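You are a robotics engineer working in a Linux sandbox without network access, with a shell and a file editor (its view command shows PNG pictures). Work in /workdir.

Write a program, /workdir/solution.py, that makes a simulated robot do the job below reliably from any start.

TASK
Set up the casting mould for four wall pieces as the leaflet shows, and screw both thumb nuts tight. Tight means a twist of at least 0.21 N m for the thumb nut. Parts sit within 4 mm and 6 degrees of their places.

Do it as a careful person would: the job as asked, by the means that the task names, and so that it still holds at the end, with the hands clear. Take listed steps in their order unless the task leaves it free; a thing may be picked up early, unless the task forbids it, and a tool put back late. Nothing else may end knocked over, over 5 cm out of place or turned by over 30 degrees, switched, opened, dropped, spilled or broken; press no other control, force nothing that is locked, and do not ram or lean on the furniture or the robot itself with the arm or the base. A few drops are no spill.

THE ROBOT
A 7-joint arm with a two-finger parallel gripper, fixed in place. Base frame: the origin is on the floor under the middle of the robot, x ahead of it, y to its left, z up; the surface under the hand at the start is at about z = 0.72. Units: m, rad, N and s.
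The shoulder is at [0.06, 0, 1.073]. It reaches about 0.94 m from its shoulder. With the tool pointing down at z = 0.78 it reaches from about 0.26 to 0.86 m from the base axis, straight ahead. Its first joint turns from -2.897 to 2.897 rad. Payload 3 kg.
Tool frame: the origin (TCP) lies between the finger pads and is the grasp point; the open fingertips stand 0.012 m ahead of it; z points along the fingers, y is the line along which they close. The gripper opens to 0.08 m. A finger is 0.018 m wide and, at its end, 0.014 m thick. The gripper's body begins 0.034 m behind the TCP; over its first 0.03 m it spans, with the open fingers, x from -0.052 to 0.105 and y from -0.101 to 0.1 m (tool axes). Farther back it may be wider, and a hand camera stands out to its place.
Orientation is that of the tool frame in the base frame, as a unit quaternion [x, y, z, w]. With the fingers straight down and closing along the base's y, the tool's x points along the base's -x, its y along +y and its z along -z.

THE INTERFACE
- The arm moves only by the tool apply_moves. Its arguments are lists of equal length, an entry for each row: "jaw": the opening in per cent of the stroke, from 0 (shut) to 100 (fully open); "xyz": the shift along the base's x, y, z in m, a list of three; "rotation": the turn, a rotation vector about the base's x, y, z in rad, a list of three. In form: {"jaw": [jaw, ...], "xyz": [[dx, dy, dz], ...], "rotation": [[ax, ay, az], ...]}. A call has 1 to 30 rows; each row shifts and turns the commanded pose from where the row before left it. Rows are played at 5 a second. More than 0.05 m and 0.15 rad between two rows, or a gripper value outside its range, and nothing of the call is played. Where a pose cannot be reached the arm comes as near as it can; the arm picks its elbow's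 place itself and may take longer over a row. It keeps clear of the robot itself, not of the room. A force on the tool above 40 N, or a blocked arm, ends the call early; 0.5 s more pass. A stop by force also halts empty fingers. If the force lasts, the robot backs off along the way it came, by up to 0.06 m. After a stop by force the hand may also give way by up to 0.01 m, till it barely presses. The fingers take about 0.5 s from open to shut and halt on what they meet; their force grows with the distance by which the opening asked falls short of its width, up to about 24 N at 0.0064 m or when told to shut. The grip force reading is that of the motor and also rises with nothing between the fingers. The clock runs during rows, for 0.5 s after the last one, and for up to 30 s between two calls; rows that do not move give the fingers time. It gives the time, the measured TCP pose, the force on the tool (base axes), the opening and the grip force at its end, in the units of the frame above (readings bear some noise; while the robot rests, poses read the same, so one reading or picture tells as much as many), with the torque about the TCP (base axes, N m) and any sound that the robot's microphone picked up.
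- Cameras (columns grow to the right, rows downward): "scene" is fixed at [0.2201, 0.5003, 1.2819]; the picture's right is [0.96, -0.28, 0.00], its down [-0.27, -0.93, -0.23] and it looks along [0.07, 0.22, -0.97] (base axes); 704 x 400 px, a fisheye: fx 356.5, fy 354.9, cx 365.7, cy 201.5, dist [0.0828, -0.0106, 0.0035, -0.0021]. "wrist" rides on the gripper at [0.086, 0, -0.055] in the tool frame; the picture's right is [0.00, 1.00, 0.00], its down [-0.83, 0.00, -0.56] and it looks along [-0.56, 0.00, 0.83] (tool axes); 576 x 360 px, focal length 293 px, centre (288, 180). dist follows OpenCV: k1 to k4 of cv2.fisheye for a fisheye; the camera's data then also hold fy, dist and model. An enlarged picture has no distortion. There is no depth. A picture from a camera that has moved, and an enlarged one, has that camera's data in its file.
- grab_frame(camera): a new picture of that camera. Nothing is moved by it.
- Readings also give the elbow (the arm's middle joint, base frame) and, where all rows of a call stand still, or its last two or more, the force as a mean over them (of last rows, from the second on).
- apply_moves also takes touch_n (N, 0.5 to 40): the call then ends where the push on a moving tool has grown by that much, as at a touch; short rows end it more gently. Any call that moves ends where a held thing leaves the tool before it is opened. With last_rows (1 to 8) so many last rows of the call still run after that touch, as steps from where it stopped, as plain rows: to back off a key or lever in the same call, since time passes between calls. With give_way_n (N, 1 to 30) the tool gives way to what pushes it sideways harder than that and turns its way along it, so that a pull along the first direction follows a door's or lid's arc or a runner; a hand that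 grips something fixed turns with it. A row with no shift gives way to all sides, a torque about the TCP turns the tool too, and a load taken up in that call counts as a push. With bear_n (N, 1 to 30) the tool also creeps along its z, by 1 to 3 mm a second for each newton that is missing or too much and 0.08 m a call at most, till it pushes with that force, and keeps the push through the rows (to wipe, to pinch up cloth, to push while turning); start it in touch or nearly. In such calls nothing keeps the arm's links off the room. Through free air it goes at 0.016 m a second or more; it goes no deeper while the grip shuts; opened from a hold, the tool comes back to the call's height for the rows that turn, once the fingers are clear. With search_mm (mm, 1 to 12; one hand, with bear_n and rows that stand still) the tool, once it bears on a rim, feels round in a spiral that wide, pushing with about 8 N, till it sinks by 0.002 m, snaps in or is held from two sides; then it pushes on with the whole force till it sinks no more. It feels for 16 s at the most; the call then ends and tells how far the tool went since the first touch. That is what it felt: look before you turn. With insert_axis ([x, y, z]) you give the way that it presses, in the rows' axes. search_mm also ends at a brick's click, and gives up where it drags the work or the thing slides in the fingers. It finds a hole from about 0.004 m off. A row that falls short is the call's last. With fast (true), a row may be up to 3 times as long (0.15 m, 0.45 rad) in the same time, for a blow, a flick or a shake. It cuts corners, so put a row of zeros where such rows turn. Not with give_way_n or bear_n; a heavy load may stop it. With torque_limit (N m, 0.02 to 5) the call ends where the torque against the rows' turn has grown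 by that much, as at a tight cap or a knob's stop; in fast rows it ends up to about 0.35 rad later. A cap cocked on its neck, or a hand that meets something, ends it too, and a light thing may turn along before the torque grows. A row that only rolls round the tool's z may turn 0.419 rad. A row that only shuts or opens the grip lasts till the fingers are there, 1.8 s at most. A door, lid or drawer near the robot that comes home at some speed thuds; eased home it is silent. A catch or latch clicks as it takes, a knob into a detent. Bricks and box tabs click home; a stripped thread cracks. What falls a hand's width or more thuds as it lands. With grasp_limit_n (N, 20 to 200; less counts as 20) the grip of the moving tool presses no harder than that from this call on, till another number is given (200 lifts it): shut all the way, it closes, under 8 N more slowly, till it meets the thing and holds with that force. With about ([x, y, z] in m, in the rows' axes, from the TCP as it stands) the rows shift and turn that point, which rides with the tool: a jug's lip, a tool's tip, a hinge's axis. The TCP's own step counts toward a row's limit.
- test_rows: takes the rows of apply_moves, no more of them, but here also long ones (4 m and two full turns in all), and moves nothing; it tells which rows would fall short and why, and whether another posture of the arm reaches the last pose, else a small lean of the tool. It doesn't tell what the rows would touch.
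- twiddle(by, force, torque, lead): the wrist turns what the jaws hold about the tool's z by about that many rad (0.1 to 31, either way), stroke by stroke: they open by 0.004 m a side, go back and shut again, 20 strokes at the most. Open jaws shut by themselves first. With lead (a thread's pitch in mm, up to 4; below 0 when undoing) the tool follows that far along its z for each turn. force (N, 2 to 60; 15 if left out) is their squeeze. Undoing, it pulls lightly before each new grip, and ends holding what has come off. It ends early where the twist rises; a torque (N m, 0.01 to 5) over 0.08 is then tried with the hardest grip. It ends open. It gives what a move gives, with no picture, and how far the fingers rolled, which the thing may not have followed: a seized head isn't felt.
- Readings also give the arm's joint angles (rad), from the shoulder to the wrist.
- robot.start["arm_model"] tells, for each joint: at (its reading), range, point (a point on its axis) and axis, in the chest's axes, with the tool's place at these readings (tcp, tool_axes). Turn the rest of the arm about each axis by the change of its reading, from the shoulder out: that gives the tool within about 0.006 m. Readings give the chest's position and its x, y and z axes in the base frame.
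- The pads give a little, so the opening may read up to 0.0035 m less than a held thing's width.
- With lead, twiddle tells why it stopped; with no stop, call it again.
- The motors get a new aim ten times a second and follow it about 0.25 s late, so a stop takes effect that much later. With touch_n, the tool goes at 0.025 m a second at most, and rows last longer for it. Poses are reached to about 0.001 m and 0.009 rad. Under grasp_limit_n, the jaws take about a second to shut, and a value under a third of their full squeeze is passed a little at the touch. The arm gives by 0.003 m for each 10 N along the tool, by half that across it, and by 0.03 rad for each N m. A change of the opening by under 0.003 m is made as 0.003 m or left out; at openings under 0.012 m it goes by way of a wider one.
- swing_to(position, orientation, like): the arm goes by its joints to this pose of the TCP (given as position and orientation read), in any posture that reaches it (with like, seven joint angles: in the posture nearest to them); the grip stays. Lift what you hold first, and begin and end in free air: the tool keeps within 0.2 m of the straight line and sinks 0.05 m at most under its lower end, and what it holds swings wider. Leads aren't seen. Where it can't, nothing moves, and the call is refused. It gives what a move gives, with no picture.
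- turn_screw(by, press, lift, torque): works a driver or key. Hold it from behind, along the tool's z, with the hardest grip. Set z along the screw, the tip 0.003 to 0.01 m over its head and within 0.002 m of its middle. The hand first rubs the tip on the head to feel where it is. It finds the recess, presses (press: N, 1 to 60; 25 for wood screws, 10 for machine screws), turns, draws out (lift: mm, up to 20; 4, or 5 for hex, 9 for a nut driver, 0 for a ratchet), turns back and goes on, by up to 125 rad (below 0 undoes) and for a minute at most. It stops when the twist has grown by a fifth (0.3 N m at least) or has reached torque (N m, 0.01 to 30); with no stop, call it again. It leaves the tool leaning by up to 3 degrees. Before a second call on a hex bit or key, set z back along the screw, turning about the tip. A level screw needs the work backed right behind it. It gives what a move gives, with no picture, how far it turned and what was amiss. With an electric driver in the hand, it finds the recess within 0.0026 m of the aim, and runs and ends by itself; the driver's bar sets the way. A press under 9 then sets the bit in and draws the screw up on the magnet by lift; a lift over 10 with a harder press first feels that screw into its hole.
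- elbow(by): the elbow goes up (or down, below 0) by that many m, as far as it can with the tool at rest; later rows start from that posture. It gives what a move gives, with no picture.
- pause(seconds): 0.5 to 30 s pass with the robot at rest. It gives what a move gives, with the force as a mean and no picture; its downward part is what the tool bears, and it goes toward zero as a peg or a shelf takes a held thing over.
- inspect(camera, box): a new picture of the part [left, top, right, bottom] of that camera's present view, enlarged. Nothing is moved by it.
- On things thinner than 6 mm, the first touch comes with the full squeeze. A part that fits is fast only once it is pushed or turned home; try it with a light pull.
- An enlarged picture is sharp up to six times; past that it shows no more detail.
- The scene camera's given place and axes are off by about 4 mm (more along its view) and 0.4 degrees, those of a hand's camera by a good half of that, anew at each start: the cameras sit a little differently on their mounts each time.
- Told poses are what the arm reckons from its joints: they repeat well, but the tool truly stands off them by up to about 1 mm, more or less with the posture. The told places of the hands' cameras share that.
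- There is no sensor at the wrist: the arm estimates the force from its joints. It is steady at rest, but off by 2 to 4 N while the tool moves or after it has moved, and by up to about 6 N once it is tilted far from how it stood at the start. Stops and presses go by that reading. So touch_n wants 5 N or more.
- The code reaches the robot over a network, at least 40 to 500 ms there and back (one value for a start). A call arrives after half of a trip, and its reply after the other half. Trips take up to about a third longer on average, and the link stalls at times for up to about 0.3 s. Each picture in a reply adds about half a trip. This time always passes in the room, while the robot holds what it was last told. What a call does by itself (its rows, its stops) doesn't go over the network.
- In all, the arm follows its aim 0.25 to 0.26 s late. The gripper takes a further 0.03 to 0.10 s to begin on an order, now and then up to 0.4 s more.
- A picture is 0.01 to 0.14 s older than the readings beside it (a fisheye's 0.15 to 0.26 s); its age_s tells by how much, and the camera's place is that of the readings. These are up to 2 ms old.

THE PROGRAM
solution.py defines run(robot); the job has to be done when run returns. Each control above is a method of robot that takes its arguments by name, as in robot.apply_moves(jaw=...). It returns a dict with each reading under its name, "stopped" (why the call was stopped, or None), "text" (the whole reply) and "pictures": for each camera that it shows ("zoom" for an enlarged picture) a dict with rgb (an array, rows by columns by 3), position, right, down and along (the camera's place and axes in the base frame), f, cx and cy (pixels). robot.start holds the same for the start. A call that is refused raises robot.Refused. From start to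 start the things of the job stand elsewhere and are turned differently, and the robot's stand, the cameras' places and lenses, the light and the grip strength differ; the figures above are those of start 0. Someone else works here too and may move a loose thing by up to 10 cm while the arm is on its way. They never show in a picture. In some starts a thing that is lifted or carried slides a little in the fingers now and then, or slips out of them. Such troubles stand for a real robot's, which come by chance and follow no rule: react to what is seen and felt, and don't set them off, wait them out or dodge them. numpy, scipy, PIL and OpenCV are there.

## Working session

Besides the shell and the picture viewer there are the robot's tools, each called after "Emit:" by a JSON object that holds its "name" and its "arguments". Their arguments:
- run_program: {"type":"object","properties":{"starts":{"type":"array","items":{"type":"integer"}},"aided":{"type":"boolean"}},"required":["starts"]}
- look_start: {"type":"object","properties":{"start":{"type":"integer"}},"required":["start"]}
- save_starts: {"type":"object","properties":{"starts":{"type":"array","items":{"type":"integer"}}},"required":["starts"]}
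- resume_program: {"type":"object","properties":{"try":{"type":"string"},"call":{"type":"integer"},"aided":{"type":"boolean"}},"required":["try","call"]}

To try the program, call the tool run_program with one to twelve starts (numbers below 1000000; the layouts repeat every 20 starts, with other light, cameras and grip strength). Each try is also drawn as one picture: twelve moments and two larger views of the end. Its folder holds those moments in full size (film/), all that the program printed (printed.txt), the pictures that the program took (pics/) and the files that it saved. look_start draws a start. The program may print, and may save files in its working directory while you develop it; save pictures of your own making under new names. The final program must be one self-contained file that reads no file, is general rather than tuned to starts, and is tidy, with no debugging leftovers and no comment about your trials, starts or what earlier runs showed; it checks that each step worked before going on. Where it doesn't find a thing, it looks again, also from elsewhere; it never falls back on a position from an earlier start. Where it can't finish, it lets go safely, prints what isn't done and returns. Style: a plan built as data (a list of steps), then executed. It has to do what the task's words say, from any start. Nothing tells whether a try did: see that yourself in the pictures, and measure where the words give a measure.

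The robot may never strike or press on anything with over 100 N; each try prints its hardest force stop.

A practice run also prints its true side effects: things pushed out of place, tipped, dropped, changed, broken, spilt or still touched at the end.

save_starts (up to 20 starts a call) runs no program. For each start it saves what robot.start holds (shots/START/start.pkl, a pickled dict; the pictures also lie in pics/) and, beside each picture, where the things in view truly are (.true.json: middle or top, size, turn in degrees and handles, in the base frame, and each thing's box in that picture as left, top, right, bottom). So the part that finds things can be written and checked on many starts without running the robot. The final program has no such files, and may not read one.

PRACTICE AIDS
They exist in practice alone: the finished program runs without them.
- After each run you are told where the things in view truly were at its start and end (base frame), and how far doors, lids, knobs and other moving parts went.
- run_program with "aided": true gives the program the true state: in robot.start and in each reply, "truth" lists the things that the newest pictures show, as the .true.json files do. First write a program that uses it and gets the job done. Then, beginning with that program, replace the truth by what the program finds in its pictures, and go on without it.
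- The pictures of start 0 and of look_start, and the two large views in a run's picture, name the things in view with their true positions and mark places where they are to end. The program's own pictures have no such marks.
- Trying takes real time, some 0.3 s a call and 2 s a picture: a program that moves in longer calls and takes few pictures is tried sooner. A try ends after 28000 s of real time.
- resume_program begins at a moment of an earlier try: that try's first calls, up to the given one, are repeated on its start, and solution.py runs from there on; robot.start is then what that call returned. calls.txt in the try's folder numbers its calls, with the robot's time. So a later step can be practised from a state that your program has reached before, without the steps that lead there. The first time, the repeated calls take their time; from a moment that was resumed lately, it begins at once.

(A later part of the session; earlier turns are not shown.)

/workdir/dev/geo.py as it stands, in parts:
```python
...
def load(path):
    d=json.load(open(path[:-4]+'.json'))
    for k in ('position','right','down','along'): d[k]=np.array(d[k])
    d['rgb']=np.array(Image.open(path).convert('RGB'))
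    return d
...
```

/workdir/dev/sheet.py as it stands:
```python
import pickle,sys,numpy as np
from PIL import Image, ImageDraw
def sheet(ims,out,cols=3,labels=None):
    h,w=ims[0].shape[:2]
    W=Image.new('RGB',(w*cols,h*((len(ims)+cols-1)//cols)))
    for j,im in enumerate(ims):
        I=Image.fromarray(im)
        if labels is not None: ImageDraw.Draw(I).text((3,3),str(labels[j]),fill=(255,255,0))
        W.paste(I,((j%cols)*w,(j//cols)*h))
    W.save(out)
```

```bash
cd /workdir; cat dev/meas.py
```

```text
import numpy as np, cv2, pickle
from scipy.spatial.transform import Rotation as Rot
from scipy.optimize import least_squares
from scipy.ndimage import map_coordinates, gaussian_filter1d
def cam(p,cal):
    R=np.stack([p['right'],p['down'],p['along']],1); u,s,vt=np.linalg.svd(R); R=u@vt
    return R@Rot.from_rotvec(cal[3:6]).as_matrix(), p['position']+R@cal[:3]
def proj(p,cal,X):
    R,t=cam(p,cal); q=(X-t)@R
    f=p['f']*(1+(cal[6] if len(cal)>6 else 0))
    return np.stack([p['cx']+f*q[:,0]/q[:,2],p['cy']+f*q[:,1]/q[:,2]],1)-0.5
def loop(pts): return [(pts[i],pts[(i+1)%len(pts)]) for i in range(len(pts))]
def rect(x,y,z,a,b): return loop([(x-a,y-b,z),(x+a,y-b,z),(x+a,y+b,z),(x-a,y+b,z)])
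def circ(x,y,z,r,n=24,ph=0): return loop([(x+r*np.cos(t),y+r*np.sin(t),z) for t in ph+np.arange(n)*2*np.pi/n])
def post(x,y,a,b,z0,z1): return [((x+i*a,y+j*b,z0),(x+i*a,y+j*b,z1)) for i in(-1,1) for j in(-1,1)]
def hidden(X,eye,boxes,cyls=()):
    h=np.zeros(len(X),bool); d=eye-X; d[np.abs(d)<1e-9]=1e-9
    for lo,hi in boxes:
        lo=np.array(lo)+0.15;hi=np.array(hi)-0.15
        a=(lo-X)/d;b=(hi-X)/d
        t0=np.minimum(a,b).max(1);t1=np.maximum(a,b).min(1)
        h|=(t1>np.maximum(t0,0))
    for x,y,r,z0,z1 in cyls:
        r=r-0.15;o=X[:,:2]-[x,y];A=(d[:,:2]**2).sum(1);B=(o*d[:,:2]).sum(1);C=(o**2).sum(1)-r*r
        D=B*B-A*C;s=np.sqrt(np.maximum(D,0));t0=np.maximum((-B-s)/A,(z0+.15-X[:,2])/d[:,2]);t1=np.minimum((-B+s)/A,(z1-.15-X[:,2])/d[:,2])
        h|=(D>0)&(t1>np.maximum(t0,0))
    return h
class Obj:
    def __init__(s,fn,par,pose,pics,free):
        s.fn=fn;s.par=dict(par);s.par.update(zip(['X','Y','Z','A'],pose));s.pics=pics;s.free=free
        E=np.array(fn(s.par)[0],float); n=np.maximum(1,(np.linalg.norm(E[:,1]-E[:,0],axis=1)/1.5).astype(int))
        s.idx=np.repeat(np.arange(len(E)),n); s.t=np.concatenate([(np.arange(k)+.5)/k for k in n])
    def pts(s,par):
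        E=np.array(s.fn(par)[0],float)[s.idx]; P=E[:,0]+(E[:,1]-E[:,0])*s.t[:,None]; D=E[:,1]-E[:,0]; D/=np.linalg.norm(D,axis=1)[:,None]
        R=Rot.from_euler('z',par['A'],degrees=True).as_matrix(); T=np.array([par['X'],par['Y'],par['Z']])
        return P,(P@R.T+T)/1000,D@R.T,R,T
    def match(s,cal,rad):
        P,W,D,R,T=s.pts(s.par); m=s.fn(s.par); out=[]
        for p in s.pics:
            eye=(cam(p,cal)[1]*1000-T)@R
            uv=proj(p,cal,W); t=proj(p,cal,W+D*1e-4)-uv; t/=np.linalg.norm(t,axis=1)[:,None]; n=t[:,::-1]*[1,-1]
            ok=~hidden(P,eye,*m[1:])&(uv>8).all(1)&(uv<[568,352]).all(1)
            i=np.where(ok)[0]
            k=np.arange(-rad-3,rad+3.01,.25)
            if 'img' not in p: p['img']=p['rgb'].astype(np.float32)
            prof=0
            for o in(-2,-1,0,1,2):
                q=(uv[i]+t[i]*o)[:,None]+n[i][:,None]*k[None,:,None]
                prof=prof+np.stack([map_coordinates(p['img'][...,c],[q[...,1],q[...,0]],order=1,mode='nearest') for c in range(3)],-1)/5
            g=np.linalg.norm(gaussian_filter1d(prof,3,axis=1,order=1),axis=2)*4
            pk=(g[:,1:-1]>=g[:,:-2])&(g[:,1:-1]>g[:,2:])&(np.abs(k[1:-1])<=rad)
            sc=pk*np.minimum(g[:,1:-1],25)*np.exp(-.5*(k[1:-1]/rad)**2*2); j=sc.argmax(1)+1; a=np.arange(len(i))
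            gg=g[a,j]; good=(sc.max(1)>0)&(gg>4)
            off=k[j]+.25*.5*(g[a,j-1]-g[a,j+1])/(g[a,j-1]-2*gg+g[a,j+1]-1e-9)
            out.append((i[good],(uv[i]+n[i]*off[:,None])[good],n[i][good],np.minimum(gg[good]/12,1)))
        s.m=out
    def res(s,par,cal,shift=None):
        W=s.pts(par)[1]
        return np.concatenate([((proj(p,cal,W[i]+(0 if shift is None else shift(p)))-q)*n).sum(1)*w for p,(i,q,n,w) in zip(s.pics,s.m)])
    def draw(s,cal):
        P,W,D,R,T=s.pts(s.par); m=s.fn(s.par); ims=[]
        for p in s.pics:
            im=p['rgb'].copy(); eye=(cam(p,cal)[1]*1000-T)@R
            for u,v in proj(p,cal,W[~hidden(P,eye,*m[1:])]):
                if 0<=u<575 and 0<=v<359: im[int(round(v)),int(round(u))]=(0,255,0)
            ims.append(im)
        return ims
def solve(objs,cal,freecal,rads):
    cal=np.array(cal,float)
    for rad in rads:
        for o in objs:o.match(cal,rad)
        x0=np.r_[cal[freecal]*1000,[o.par[k] for o in objs for k in o.free]]
        def un(x):
            c=cal.copy();c[freecal]=x[:len(freecal)]/1000;j=len(freecal);ps=[]
            for o in objs:
                p=dict(o.par);p.update(zip(o.free,x[j:]));j+=len(o.free);ps.append(p)
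            return c,ps
        def f(x):
            c,ps=un(x);return np.concatenate([o.res(p,c) for o,p in zip(objs,ps)]+[(x-x0)*.3])
        r=least_squares(f,x0,loss='cauchy',f_scale=max(rad/5,.6),max_nfev=8,diff_step=None)
        cal,ps=un(r.x)
        for o,p in zip(objs,ps):o.par=p
        print(rad,len(r.fun),'med',np.median(np.abs(r.fun)).round(3),(cal*1000).round(2))
    for o in objs: print({k:round(float(v),2) for k,v in o.par.items()})
    return cal
def base(p):
    E=rect(0,0,0,p['L'],p['W'])+rect(0,0,-p['H'],p['L'],p['W'])+post(0,0,p['L'],p['W'],-p['H'],0);B=[];C=[]
    for s in(-1,1):
        E+=rect(0,s*p['sy'],0,p['sl'],p['sw'])+rect(0,s*p['sy'],-p['sd'],p['sl'],p['sw'])
        E+=circ(s*p['px'],0,p['h1'],p['r1'])+circ(s*p['px'],0,p['h2'],p['r2'],12)+circ(s*p['px'],0,0,p['r1'])
        for t in(-1,1):E+=circ(s*p['cx'],t*p['cy'],0.2,p['cr'],12)
        C+=[(s*p['px'],0,p['r1'],0,p['h1']),(s*p['px'],0,4,p['h1'],p['h2']-2)]
        B+=[((s*(p['L']+p['sl'])/2-(p['L']-p['sl'])/2,-p['W'],-p['H']),(s*(p['L']+p['sl'])/2+(p['L']-p['sl'])/2,p['W'],0))]
    a=p['sy']-p['sw'];b=p['sy']+p['sw']
    B+=[((-p['L'],y0,-p['H']),(p['L'],y1,0)) for y0,y1 in[(-p['W'],-b),(-a,a),(b,p['W'])]]+[((-p['L'],-p['W'],-p['H']),(p['L'],p['W'],-p['sd']))]
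    return E,B,C
def sides(p):
    E=rect(0,0,15,100,42);B=[((-100,-42,0),(100,42,15))];T=p['T']
    for s in(-1,1):
        yo=s*(p['y']+p['t']);yi=s*(p['y']-p['t']);yg=yi+s*p['gd'];P=p['P']
        for k in range(-2,3):
            x=k*P;x0=-p['L'] if k==-2 else x-P/2+p['nw'];x1=p['L'] if k==2 else x+P/2-p['nw'];g=p['gw']
            E+=loop([(x0,yo,T),(x1,yo,T),(x1,yi,T),(x+g,yi,T),(x+g,yg,T),(x-g,yg,T),(x-g,yi,T),(x0,yi,T)])
            E+=[((x+e*g,yi,T),(x+e*g,yi,p['gz'])) for e in(-1,1)]+rect(x,(yi+yg)/2,p['gz'],g,p['gd']/2)
            for xa,xb,ya,yb in[(x0,x1,yo,yg),(x0,x-g,yo,yi),(x+g,x1,yo,yi)]:B+=[((xa,min(ya,yb),5),(xb,max(ya,yb),T))]
            if k<2:
                E+=rect(x+P/2,s*p['y'],T-p['nd'],p['nw'],p['t'])+post(x+P/2,s*p['y'],p['nw'],p['t'],T-p['nd'],T)
                B+=[((x+g,min(yo,yi),5),(x+P-g,max(yo,yi),T-p['nd']))]
        E+=post(0,s*p['y'],p['L'],p['t'],15,T)
    return E,B
def plates(p):
    E=rect(0,0,p['hh'],p['hl'],p['hw']);B=[((-105,-38,0),(105,38,15))]
    for k in range(-2,3):
        x=k*p['P'];E+=rect(x,0,p['T'],p['t']-p['bt'],p['w']-p['bw'])+rect(x,0,p['T']-p['bh'],p['t'],p['w'])+post(x,0,p['t'],p['w'],15,p['T']-p['bh'])
        B+=[((x-p['t'],-p['w'],5),(x+p['t'],p['w'],p['T']-p['bh'])),((x-p['t']+p['bt'],-p['w']+p['bw'],5),(x+p['t']-p['bt'],p['w']-p['bw'],p['T']))]
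    return E,B
def cages(p):
    E=[];B=[]
    for s in(-1,1):
        E+=rect(0,s*p['ry'],p['rh'],p['rl'],p['rw']);B+=[((-p['rl'],s*p['ry']-p['rw'],0),(p['rl'],s*p['ry']+p['rw'],p['rh']))]
    for k in np.arange(4)-1.5:
        x=k*p['P'];E+=rect(x,0,p['T'],p['t'],p['w'])+post(x,0,p['t'],p['w'],p['T']-14,p['T'])+rect(x,0,p['T']-p['h'],p['t']-1,p['w'])[0::2];B+=[((x-p['t'],-p['w'],p['T']-p['h']),(x+p['t'],p['w'],p['T']))]
    return E,B
def bar(p):
    return rect(0,0,p['H'],p['L'],p['W'])+circ(p['hx'],0,p['H'],p['r'])+circ(-p['hx'],0,p['H'],p['r']),[]
def nut(p):
    return circ(0,0,p['H'],p['R'],12)+circ(0,0,p['H'],p['r'],16),[]
```

```bash
cd /workdir; cat > dev/show_survey.py <<'EOF'
import sys,pickle,glob
sys.path.insert(0,'dev')
from sheet import sheet
def logp(n): return f'runs/00{8 if n<10 else 9}_start{n}/log.pkl'
if __name__=='__main__':
    ims=[];lab=[]
    for n in map(int,sys.argv[1:]):
        L=pickle.load(open(logp(n),'rb'))
        for t,p,r,tr in L:
            if t=='survey': ims.append(p['rgb']);lab.append(n)
        ims.append(ims[-1]*0);lab.append('')
    sheet(ims,'/tmp/s.png',3,lab)
EOF
python dev/show_survey.py 0 7; cp /tmp/s.png /tmp/s1.png; python dev/show_survey.py 4 16; ls runs/008_start0; cat runs/008_start0/calls.txt | head -20
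```

```text
calls.txt
film
film.png
log.pkl
pics
printed.txt
solution.py
1 1.4 s apply_moves
2 4.2 s apply_moves
3 4.2 s grab_frame
4 4.4 s inspect
5 4.5 s inspect
6 4.7 s inspect
7 4.8 s inspect
8 7.0 s apply_moves
9 7.1 s grab_frame
10 7.2 s inspect
11 7.4 s inspect
12 7.5 s inspect
13 7.6 s inspect
14 9.8 s apply_moves
15 9.9 s grab_frame
16 10.1 s inspect
17 10.2 s inspect
18 10.3 s inspect
19 10.5 s inspect
20 12.7 s apply_moves
```

View /tmp/s1.png

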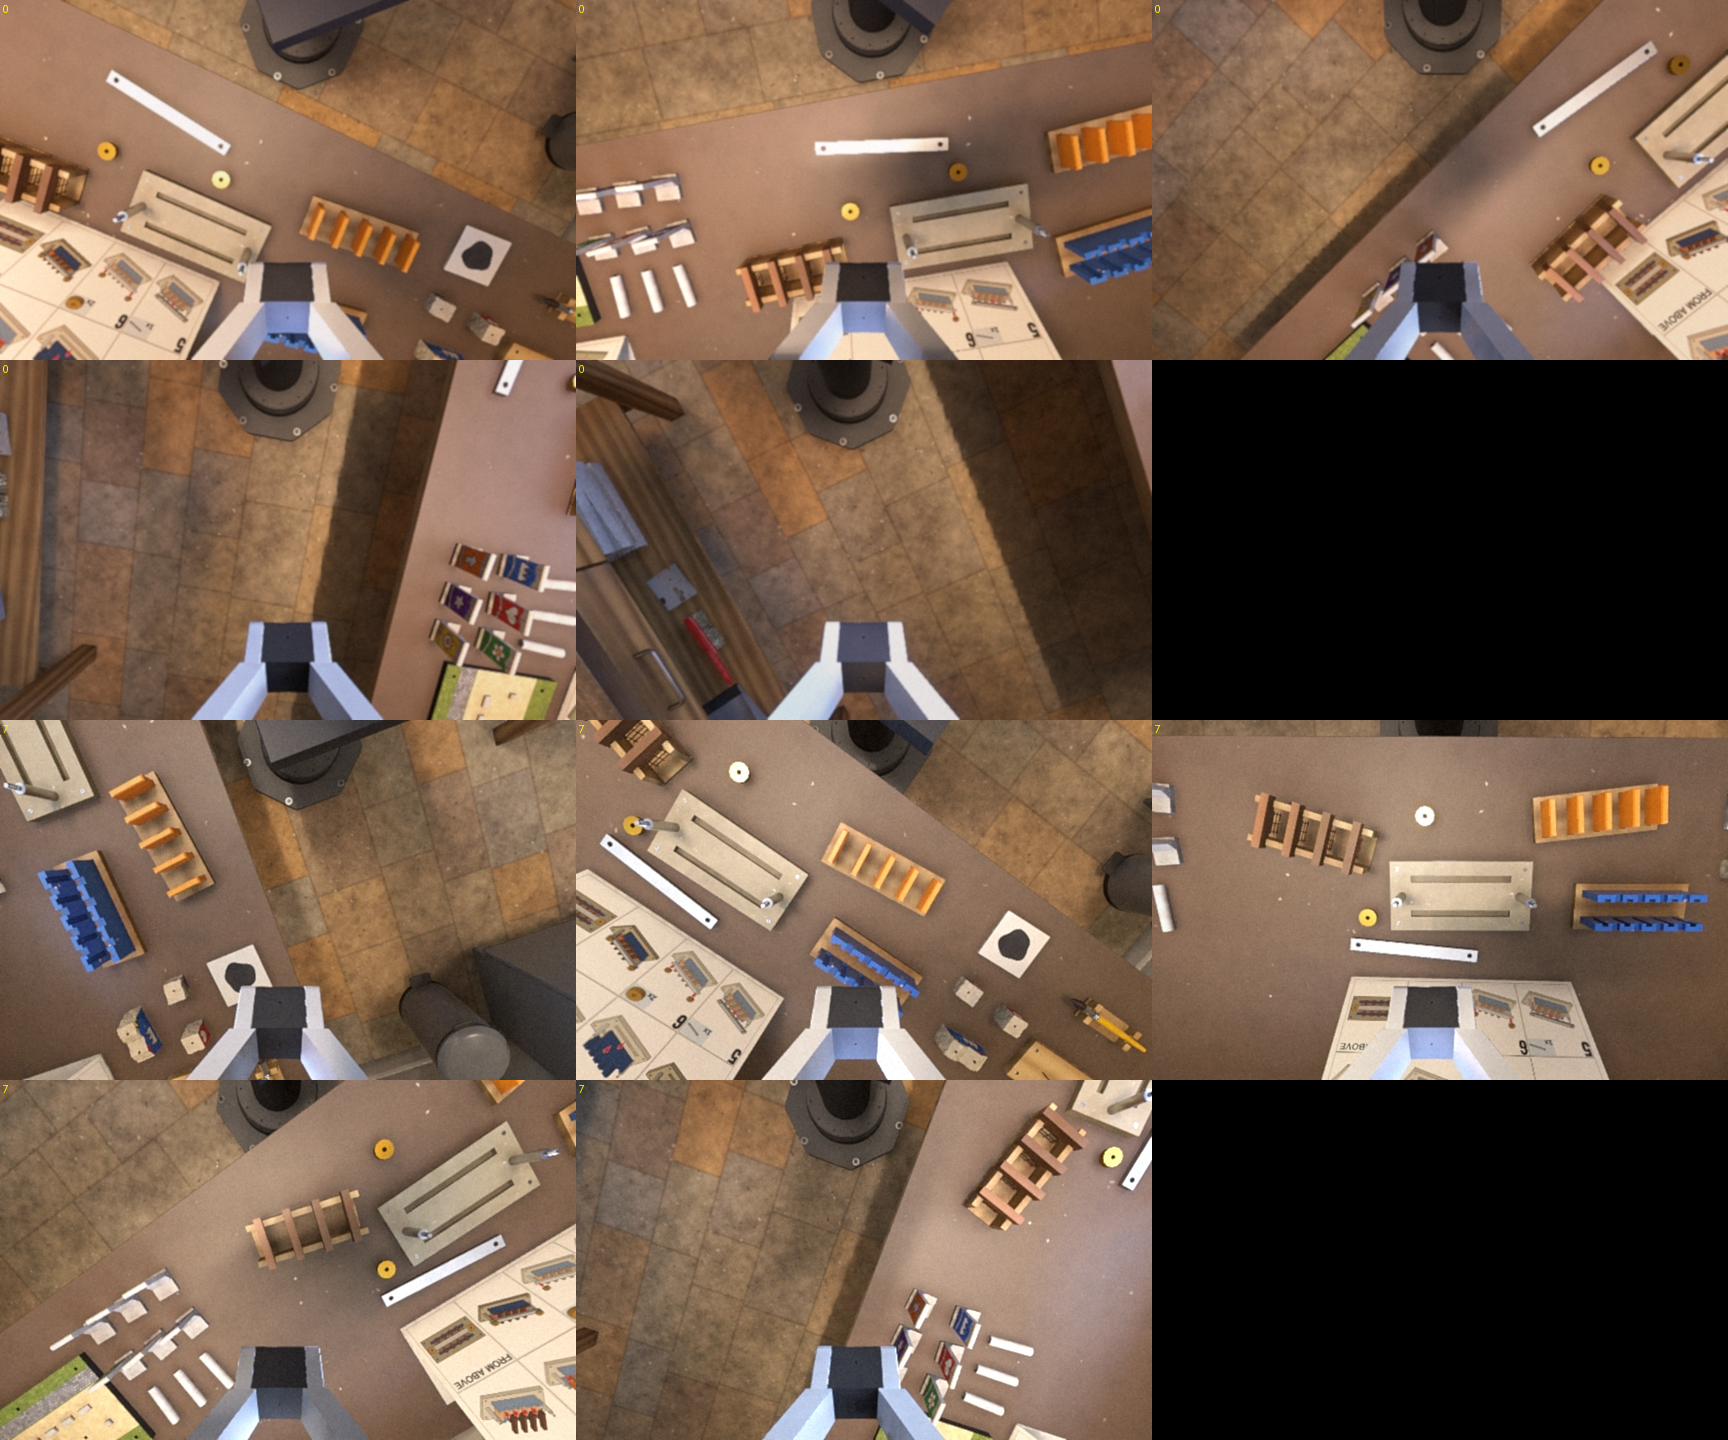

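View /tmp/s.png

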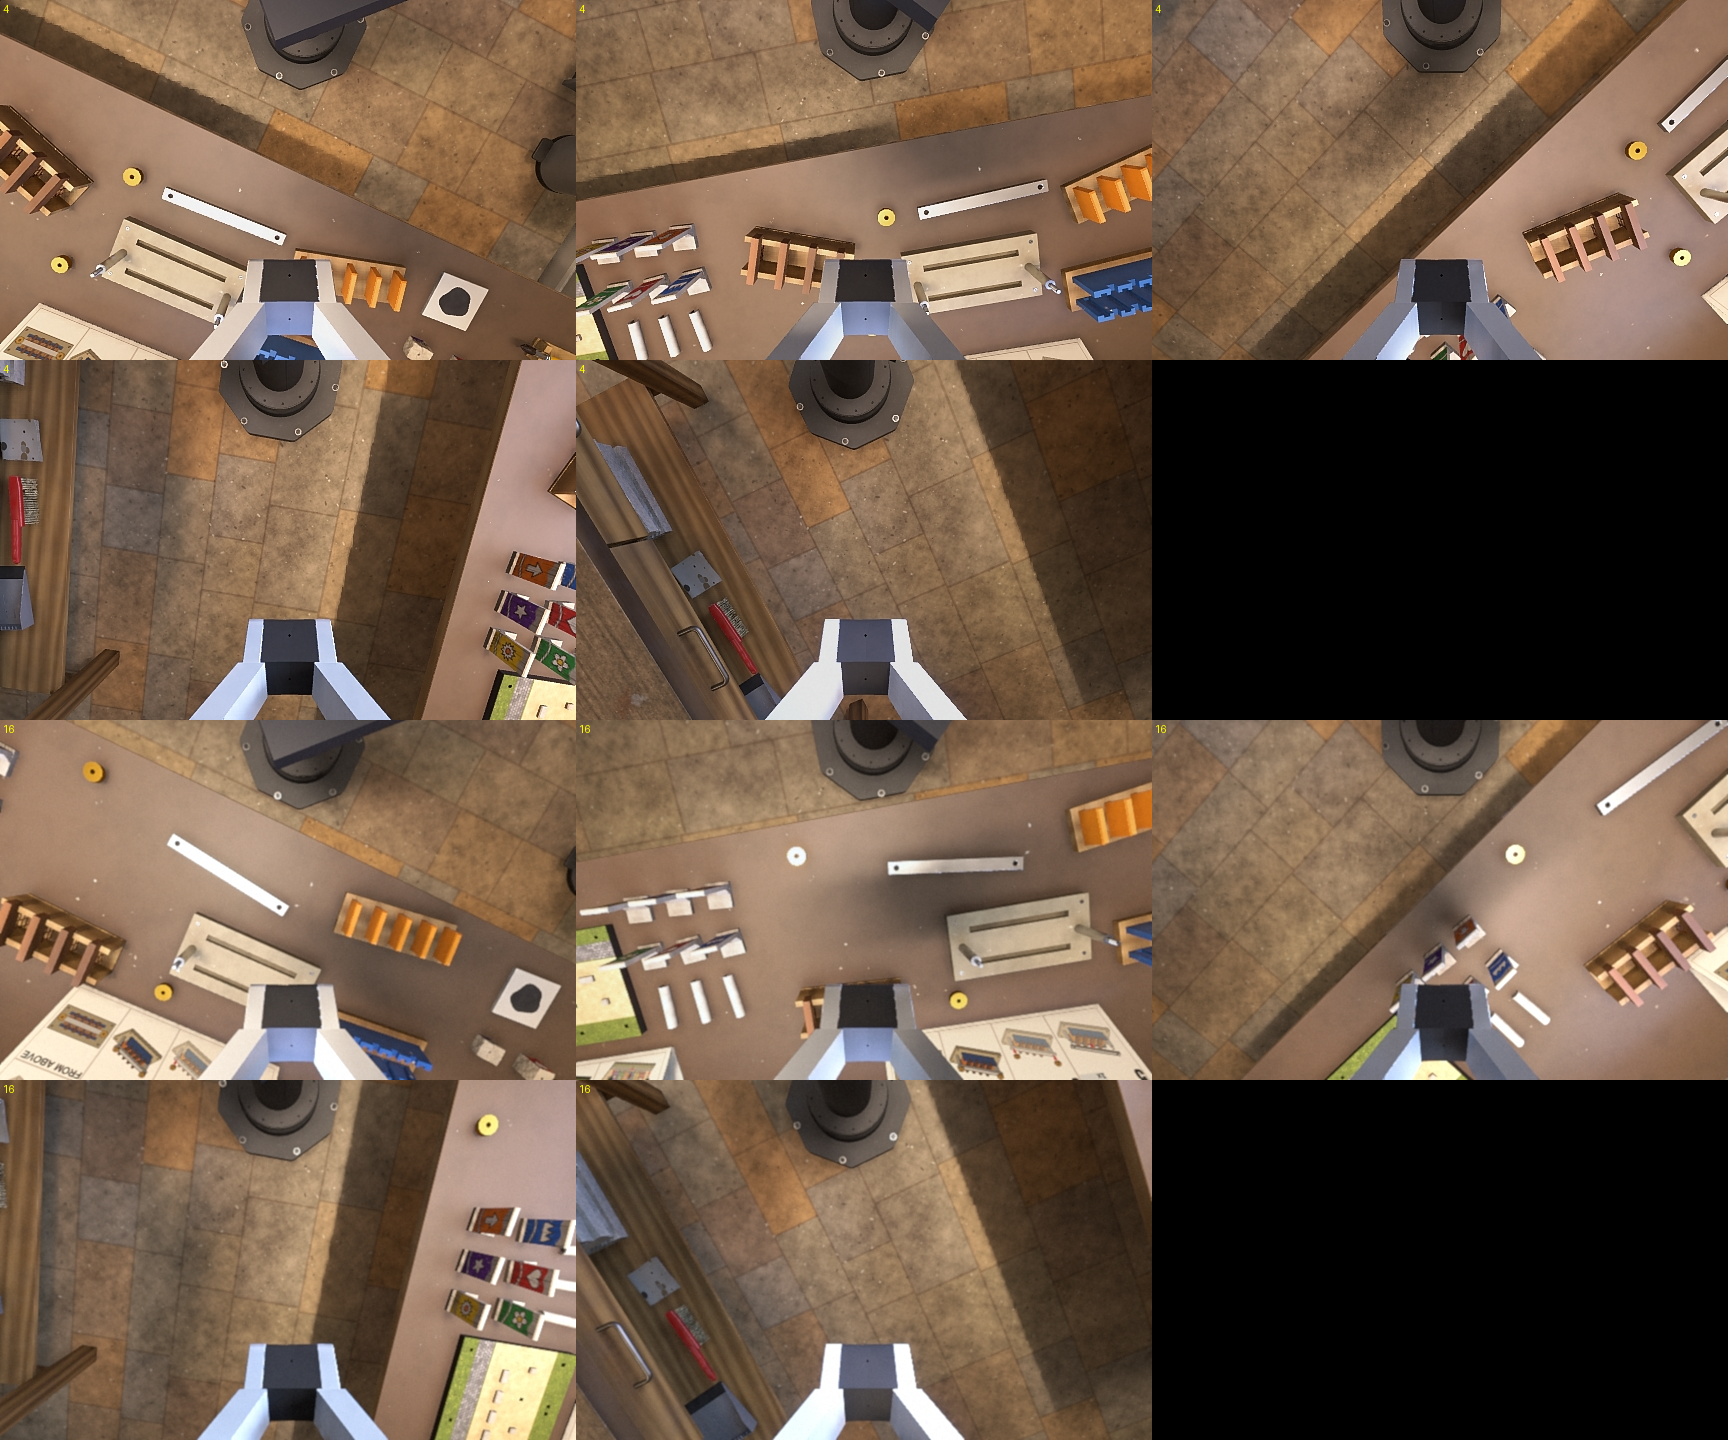

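```bash
cd /workdir; cat > dev/layouts.py <<'EOF'
import sys,pickle,glob,numpy as np,cv2
sys.path.insert(0,'dev')
from show_survey import logp
def truth(n):
    L=pickle.load(open(logp(n),'rb')); T={}
    for t,p,r,tr in L:
        for o in tr or []: T[o['name']]=o
    return T
if __name__=='__main__':
    T=truth(0)
    for k,o in T.items(): print(o)
EOF
python dev/layouts.py | cut -c1-260; ls runs/006_start0/film; tail -30 runs/006_start0/printed.txt | cut -c1-600
```

```text
{'name': 'mould side', 'centre': [0.285, 0.738, 0.756], 'size': [0.176, 0.012, 0.062], 'yaw': 143.0, 'tilt': 0, 'foot_top_z': [0.725, 0.787]}
{'name': 'mould plate', 'centre': [0.197, 0.524, 0.75], 'size': [0.01, 0.059, 0.05], 'yaw': -40.0, 'tilt': 0, 'foot_top_z': [0.725, 0.775]}
{'name': 'wire cage', 'centre': [0.705, 0.212, 0.758], 'size': [0.012, 0.084, 0.059], 'yaw': -42.0, 'tilt': 0, 'foot_top_z': [0.729, 0.788]}
{'name': 'clamp bar', 'centre': [0.374, 0.259, 0.726], 'size': [0.236, 0.022, 0.012], 'yaw': -53.0, 'tilt': 0, 'foot_top_z': [0.72, 0.732]}
{'name': 'thumb nut', 'centre': [0.333, 0.398, 0.728], 'size': [0.031, 0.031, 0.016], 'yaw': 161.0, 'tilt': 0, 'foot_top_z': [0.72, 0.736]}
{'name': 'orange wall segment', 'centre': [0.659, -0.019, 0.766], 'size': [0.042, 0.047, 0.092], 'yaw': -49.0, 'tilt': 0, 'foot_top_z': [0.72, 0.812]}
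00_0s.png
01_20s.png
02_43s.png
03_61s.png
04_85s.png
05_107s.png
06_127s.png
07_159s.png
08_188s.png
09_232s.png
10_271s.png
11_442s.png
strokes: 7
clock: 399.3
position: [0.4836, 0.3934, 0.8347]
orientation: [0.755, 0.656, 0.005, -0.003]
wrist_force: [0.4, -0.3, 0.5]
mean force: [0.22, -0.51, 0.25]
torque: [0.16, 0.2, -0.2]
finger_gap: 0.0444
grasp_force: 0.0
joint angles: [1.393, 0.567, -0.637, 2.093, 0.571, 0.644, 2.073]
elbow: [0.148, 0.2132, 1.304]
chest position: [0.0001, -0.0, 1.0729]
chest axes: [[1.0, 0.0, 0.0], [0.0, 1.0, 0.0], [0.0, 0.0, 1.0]]
fingers rolled: 15.708
strokes: 6
clock: 441.7
position: [0.4836, 0.3935, 0.8338]
orientation: [-0.646, 0.763, 0.004, 0.005]
wrist_force: [-0.8, -0.5, -0.1]
mean force: [-0.86, -0.39, -0.15]
torque: [0.19, -0.04, -0.17]
finger_gap: 0.0444
grasp_force: 0.1
joint angles: [0.583, 0.463, 0.161, 2.121, -0.119, 0.557, -0.579]
elbow: [0.231, 0.1291, 1.32]
chest position: [0.0001, -0.0, 1.0729]
chest axes: [[1.0, 0.0, 0.0], [0.0, 1.0, 0.0], [0.0, 0.0, 1.0]]
fingers rolled: 6.178
strokes: 5
stopped: the twist at the wrist rose to the torque asked for
```

View /workdir/runs/006_start0/film.png

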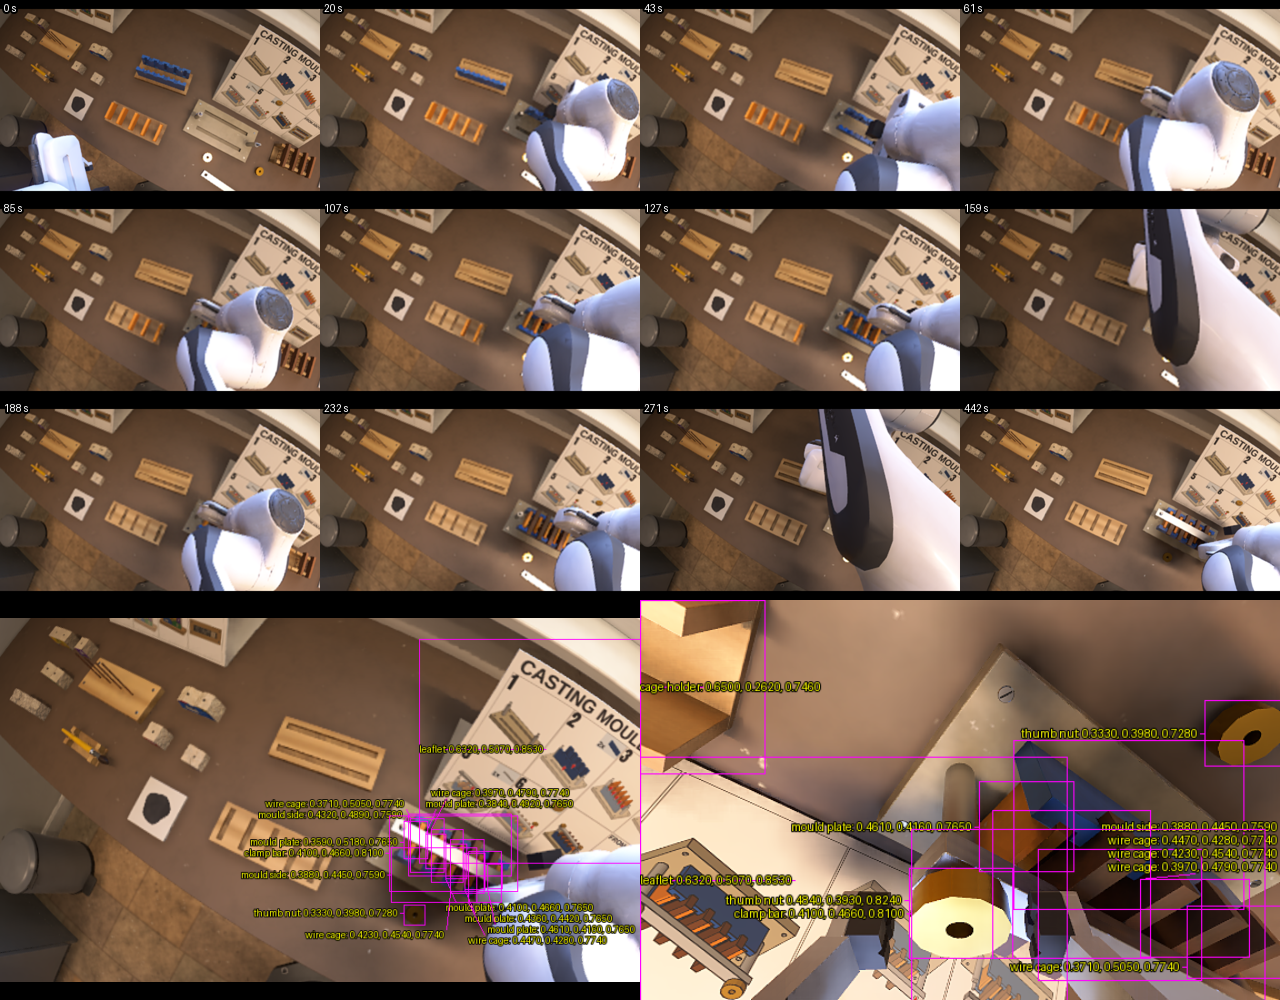

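```bash
cd /workdir; cat > /tmp/a.py <<'EOF'
import sys,pickle,numpy as np
sys.path.insert(0,'dev')
from sheet import sheet
L=pickle.load(open('runs/006_start0/log.pkl','rb'))
print([(i,t) for i,(t,*_) in enumerate(L)])
sel=[]
for name,k in(('side',1),('plate',3),('cage',2),('nut',0)):
    for suf in('_g','_a','_c'):
        c=[i for i,(t,*_) in enumerate(L) if t==name+suf]
        if c: sel.append(c[min(k,len(c)-1)])
sheet([L[i][1]['rgb'] for i in sel],'/tmp/s.png',3,[f'{i} {L[i][0]}' for i in sel])
from scipy.spatial.transform import Rotation as Rot
for n in range(20):
    s=pickle.load(open(f'shots/{n}/start.pkl','rb')); p=s['pictures']['wrist']
    R=Rot.from_quat(s['orientation']).as_matrix()
    print(n,np.round(R.T@(np.array(p['position'])-s['position'])*1000,1),np.round(R.T@p['along'],4),p['f'],p['cx'],p['cy'],s['position'],s['orientation'])
print(s.keys(),p.keys()); print(s['arm_model'])
EOF
python /tmp/a.py
```

```text
[(0, 'side_g'), (1, 'side_h'), (2, 'sides'), (3, 'sidez'), (4, 'side_a'), (5, 'side_b'), (6, 'side_c'), (7, 'side_g'), (8, 'side_h'), (9, 'side_a'), (10, 'side_b'), (11, 'side_c'), (12, 'plate_g'), (13, 'plate_h'), (14, 'plates'), (15, 'platez'), (16, 'plate_a'), (17, 'plate_b'), (18, 'plate_c'), (19, 'plate_g'), (20, 'plate_h'), (21, 'plate_a'), (22, 'plate_b'), (23, 'plate_c'), (24, 'plate_g'), (25, 'plate_h'), (26, 'plate_a'), (27, 'plate_b'), (28, 'plate_c'), (29, 'plate_g'), (30, 'plate_h'), (31, 'plate_a'), (32, 'plate_b'), (33, 'plate_c'), (34, 'plate_g'), (35, 'plate_h'), (36, 'plate_a'), (37, 'plate_b'), (38, 'plate_c'), (39, 'cage_g'), (40, 'cage_h'), (41, 'cages'), (42, 'cagez'), (43, 'cage_a'), (44, 'cage_b'), (45, 'cage_c'), (46, 'cage_g'), (47, 'cage_h'), (48, 'cage_a'), (49, 'cage_b'), (50, 'cage_c'), (51, 'cage_g'), (52, 'cage_h'),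 (53, 'cage_a'), (54, 'cage_b'), (55, 'cage_c'), (56, 'cage_g'), (57, 'cage_h'), (58, 'cage_a'), (59, 'cage_b'), (60, 'cage_c'), (61, 'bar_g'), (62, 'bar_h'), (63, 'bars'), (64, 'barz'), (65, 'bar_a'), (66, 'bar_b'), (67, 'bar_c'), (68, 'nut_g'), (69, 'nut_h'), (70, 'nuts'), (71, 'nutz'), (72, 'nut_a'), (73, 'nut_b'), (74, 'nut_t'), (75, 'nut_t'), (76, 'nut_t')]
0 [ 86.   -0.3 -55. ] [-5.619e-01  8.000e-04  8.273e-01] 292.6 288.0 180.0 [0.0666, 0.4371, 1.0067] [0.0, 1.0, 0.0, 0.0]
1 [ 85.6  -0.1 -55. ] [-0.5624 -0.0014  0.8269] 292.6 288.0 180.0 [0.0117, 0.4935, 1.0067] [0.0, 1.0, 0.0, 0.0]
2 [ 85.5  -0.5 -55.1] [-5.612e-01  1.000e-04  8.277e-01] 292.6 288.0 180.0 [0.4601, 0.0822, 1.0121] [0.0, 1.0, 0.0, 0.0]
3 [ 85.5   0.5 -55.3] [-0.563   0.0018  0.8265] 292.6 288.0 180.0 [0.4019, 0.1503, 1.0356] [0.0, 1.0, 0.0, 0.0]
4 [ 85.6   0.1 -54.9] [-5.617e-01 -4.000e-04  8.274e-01] 292.6 288.0 180.0 [0.0083, 0.3851, 1.1004] [0.0, 1.0, 0.001, 0.0]
5 [ 85.4   0.  -54.9] [-5.632e-01 -6.000e-04  8.263e-01] 292.6 288.0 180.0 [-0.0554, 0.4794, 1.0845] [0.0, 1.0, 0.0, 0.0]
6 [ 85.8   0.4 -55. ] [-5.635e-01  6.000e-04  8.261e-01] 292.6 288.0 180.0 [0.3687, -0.3159, 1.0219] [0.0, 1.0, 0.0, 0.001]
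7 [ 85.9  -0.1 -54.8] [-5.609e-01  5.000e-04  8.279e-01] 292.6 288.0 180.0 [0.3958, 0.1774, 1.0275] [0.0, 1.0, 0.0, 0.0]
8 [ 85.7  -0.1 -55.1] [-0.5621  0.0015  0.827 ] 292.6 288.0 180.0 [0.4134, -0.1032, 1.0418] [-0.001, 1.0, -0.001, 0.001]
9 [ 85.7  -0.1 -54.8] [-5.627e-01 -7.000e-04  8.267e-01] 292.6 288.0 180.0 [0.1339, 0.4629, 1.0085] [0.0, 1.0, 0.0, 0.0]
10 [ 86.    0.  -55.1] [-5.619e-01 -1.000e-04  8.272e-01] 292.6 288.0 180.0 [0.1541, 0.4716, 1.099] [0.001, 1.0, 0.0, 0.0]
11 [ 85.9   0.3 -55.1] [-0.5623 -0.0012  0.827 ] 292.6 288.0 180.0 [0.3894, 0.1306, 1.05] [0.0, 1.0, 0.0, 0.0]
12 [ 86.2  -0.  -54.1] [-5.608e-01  5.000e-04  8.279e-01] 292.6 288.0 180.0 [0.3591, 0.3885, 1.0263] [-0.001, 1.0, 0.0, 0.0]
13 [ 85.6  -0.2 -54.9] [-0.5612 -0.0019  0.8276] 292.6 288.0 180.0 [0.5248, -0.0285, 1.0164] [-0.001, 1.0, 0.0, 0.001]
14 [ 85.7  -0.1 -55. ] [-5.607e-01  6.000e-04  8.279e-01] 292.6 288.0 180.0 [0.446, -0.0004, 1.0858] [0.0, 1.0, 0.0, 0.0]
15 [ 85.7  -0.4 -54.7] [-0.5626 -0.0013  0.8267] 292.6 288.0 180.0 [0.3797, 0.2215, 1.1017] [-0.001, 1.0, 0.0, 0.0]
16 [ 85.5  -0.3 -55.1] [-5.625e-01 -2.000e-04  8.268e-01] 292.6 288.0 180.0 [0.2705, 0.4701, 1.0523] [0.0, 1.0, 0.001, 0.0]
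17 [ 85.7   0.3 -54.8] [-5.634e-01 -2.000e-04  8.263e-01] 292.6 288.0 180.0 [0.4543, -0.2621, 1.0846] [-0.001, 1.0, 0.0, -0.001]
18 [ 85.8   0.1 -55.1] [-5.622e-01  3.000e-04  8.270e-01] 292.6 288.0 180.0 [0.2069, 0.4341, 1.0115] [0.0, 1.0, 0.001, 0.001]
19 [ 85.8  -0.3 -54.9] [-0.5613 -0.0014  0.8275] 292.6 288.0 180.0 [0.0178, 0.421, 1.0535] [0.0, 1.0, 0.001, 0.0]
dict_keys(['stopped', 'text', 'clock', 'position', 'orientation', 'wrist_force', 'torque', 'finger_gap', 'grasp_force', 'joint angles', 'elbow', 'chest position', 'chest axes', 'pictures', 'arm_model']) dict_keys(['position', 'right', 'down', 'along', 'f', 'cx', 'cy', 'age_s', 'rgb'])
{'at': [1.03393, -0.43389, 0.60301, 2.48901, 0.281, 1.03376, 1.44566], 'range': [[-2.86234, 2.86234], [-1.72788, 1.72788], [-2.86234, 2.86234], [0.10472, 3.03687], [-2.86234, 2.86234], [-0.57596, 3.12414], [-3.64774, 2.07694]], 'point': [[0.06, 0.0, 0.0], [0.06, 0.0, 0.0], [-0.0079, -0.1141, 0.2867], [-0.0166, -0.0372, 0.3153], [0.0068, 0.3334, 0.1873], [0.0068, 0.3334, 0.1873], [0.0178, 0.4208, 0.0804]], 'axis': [[0.0, 0.0, 1.0], [-0.8593, 0.5115, 0.0], [-0.215, -0.3612, 0.9074], [-0.9709, -0.0209, -0.2384], [0.107, 0.8531, -0.5107], [-0.9922, 0.1244, 0.0], [0.0001, 0.001, -1.0]], 'slides': [False, False, False, False, False, False, False], 'tcp': [0.0178, 0.4209, -0.0196], 'tool_axes': [[-1.0, -0.0003, -0.0001], [-0.0003, 1.0, 0.001], [0.0001, 0.001, -1.0]]}
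```

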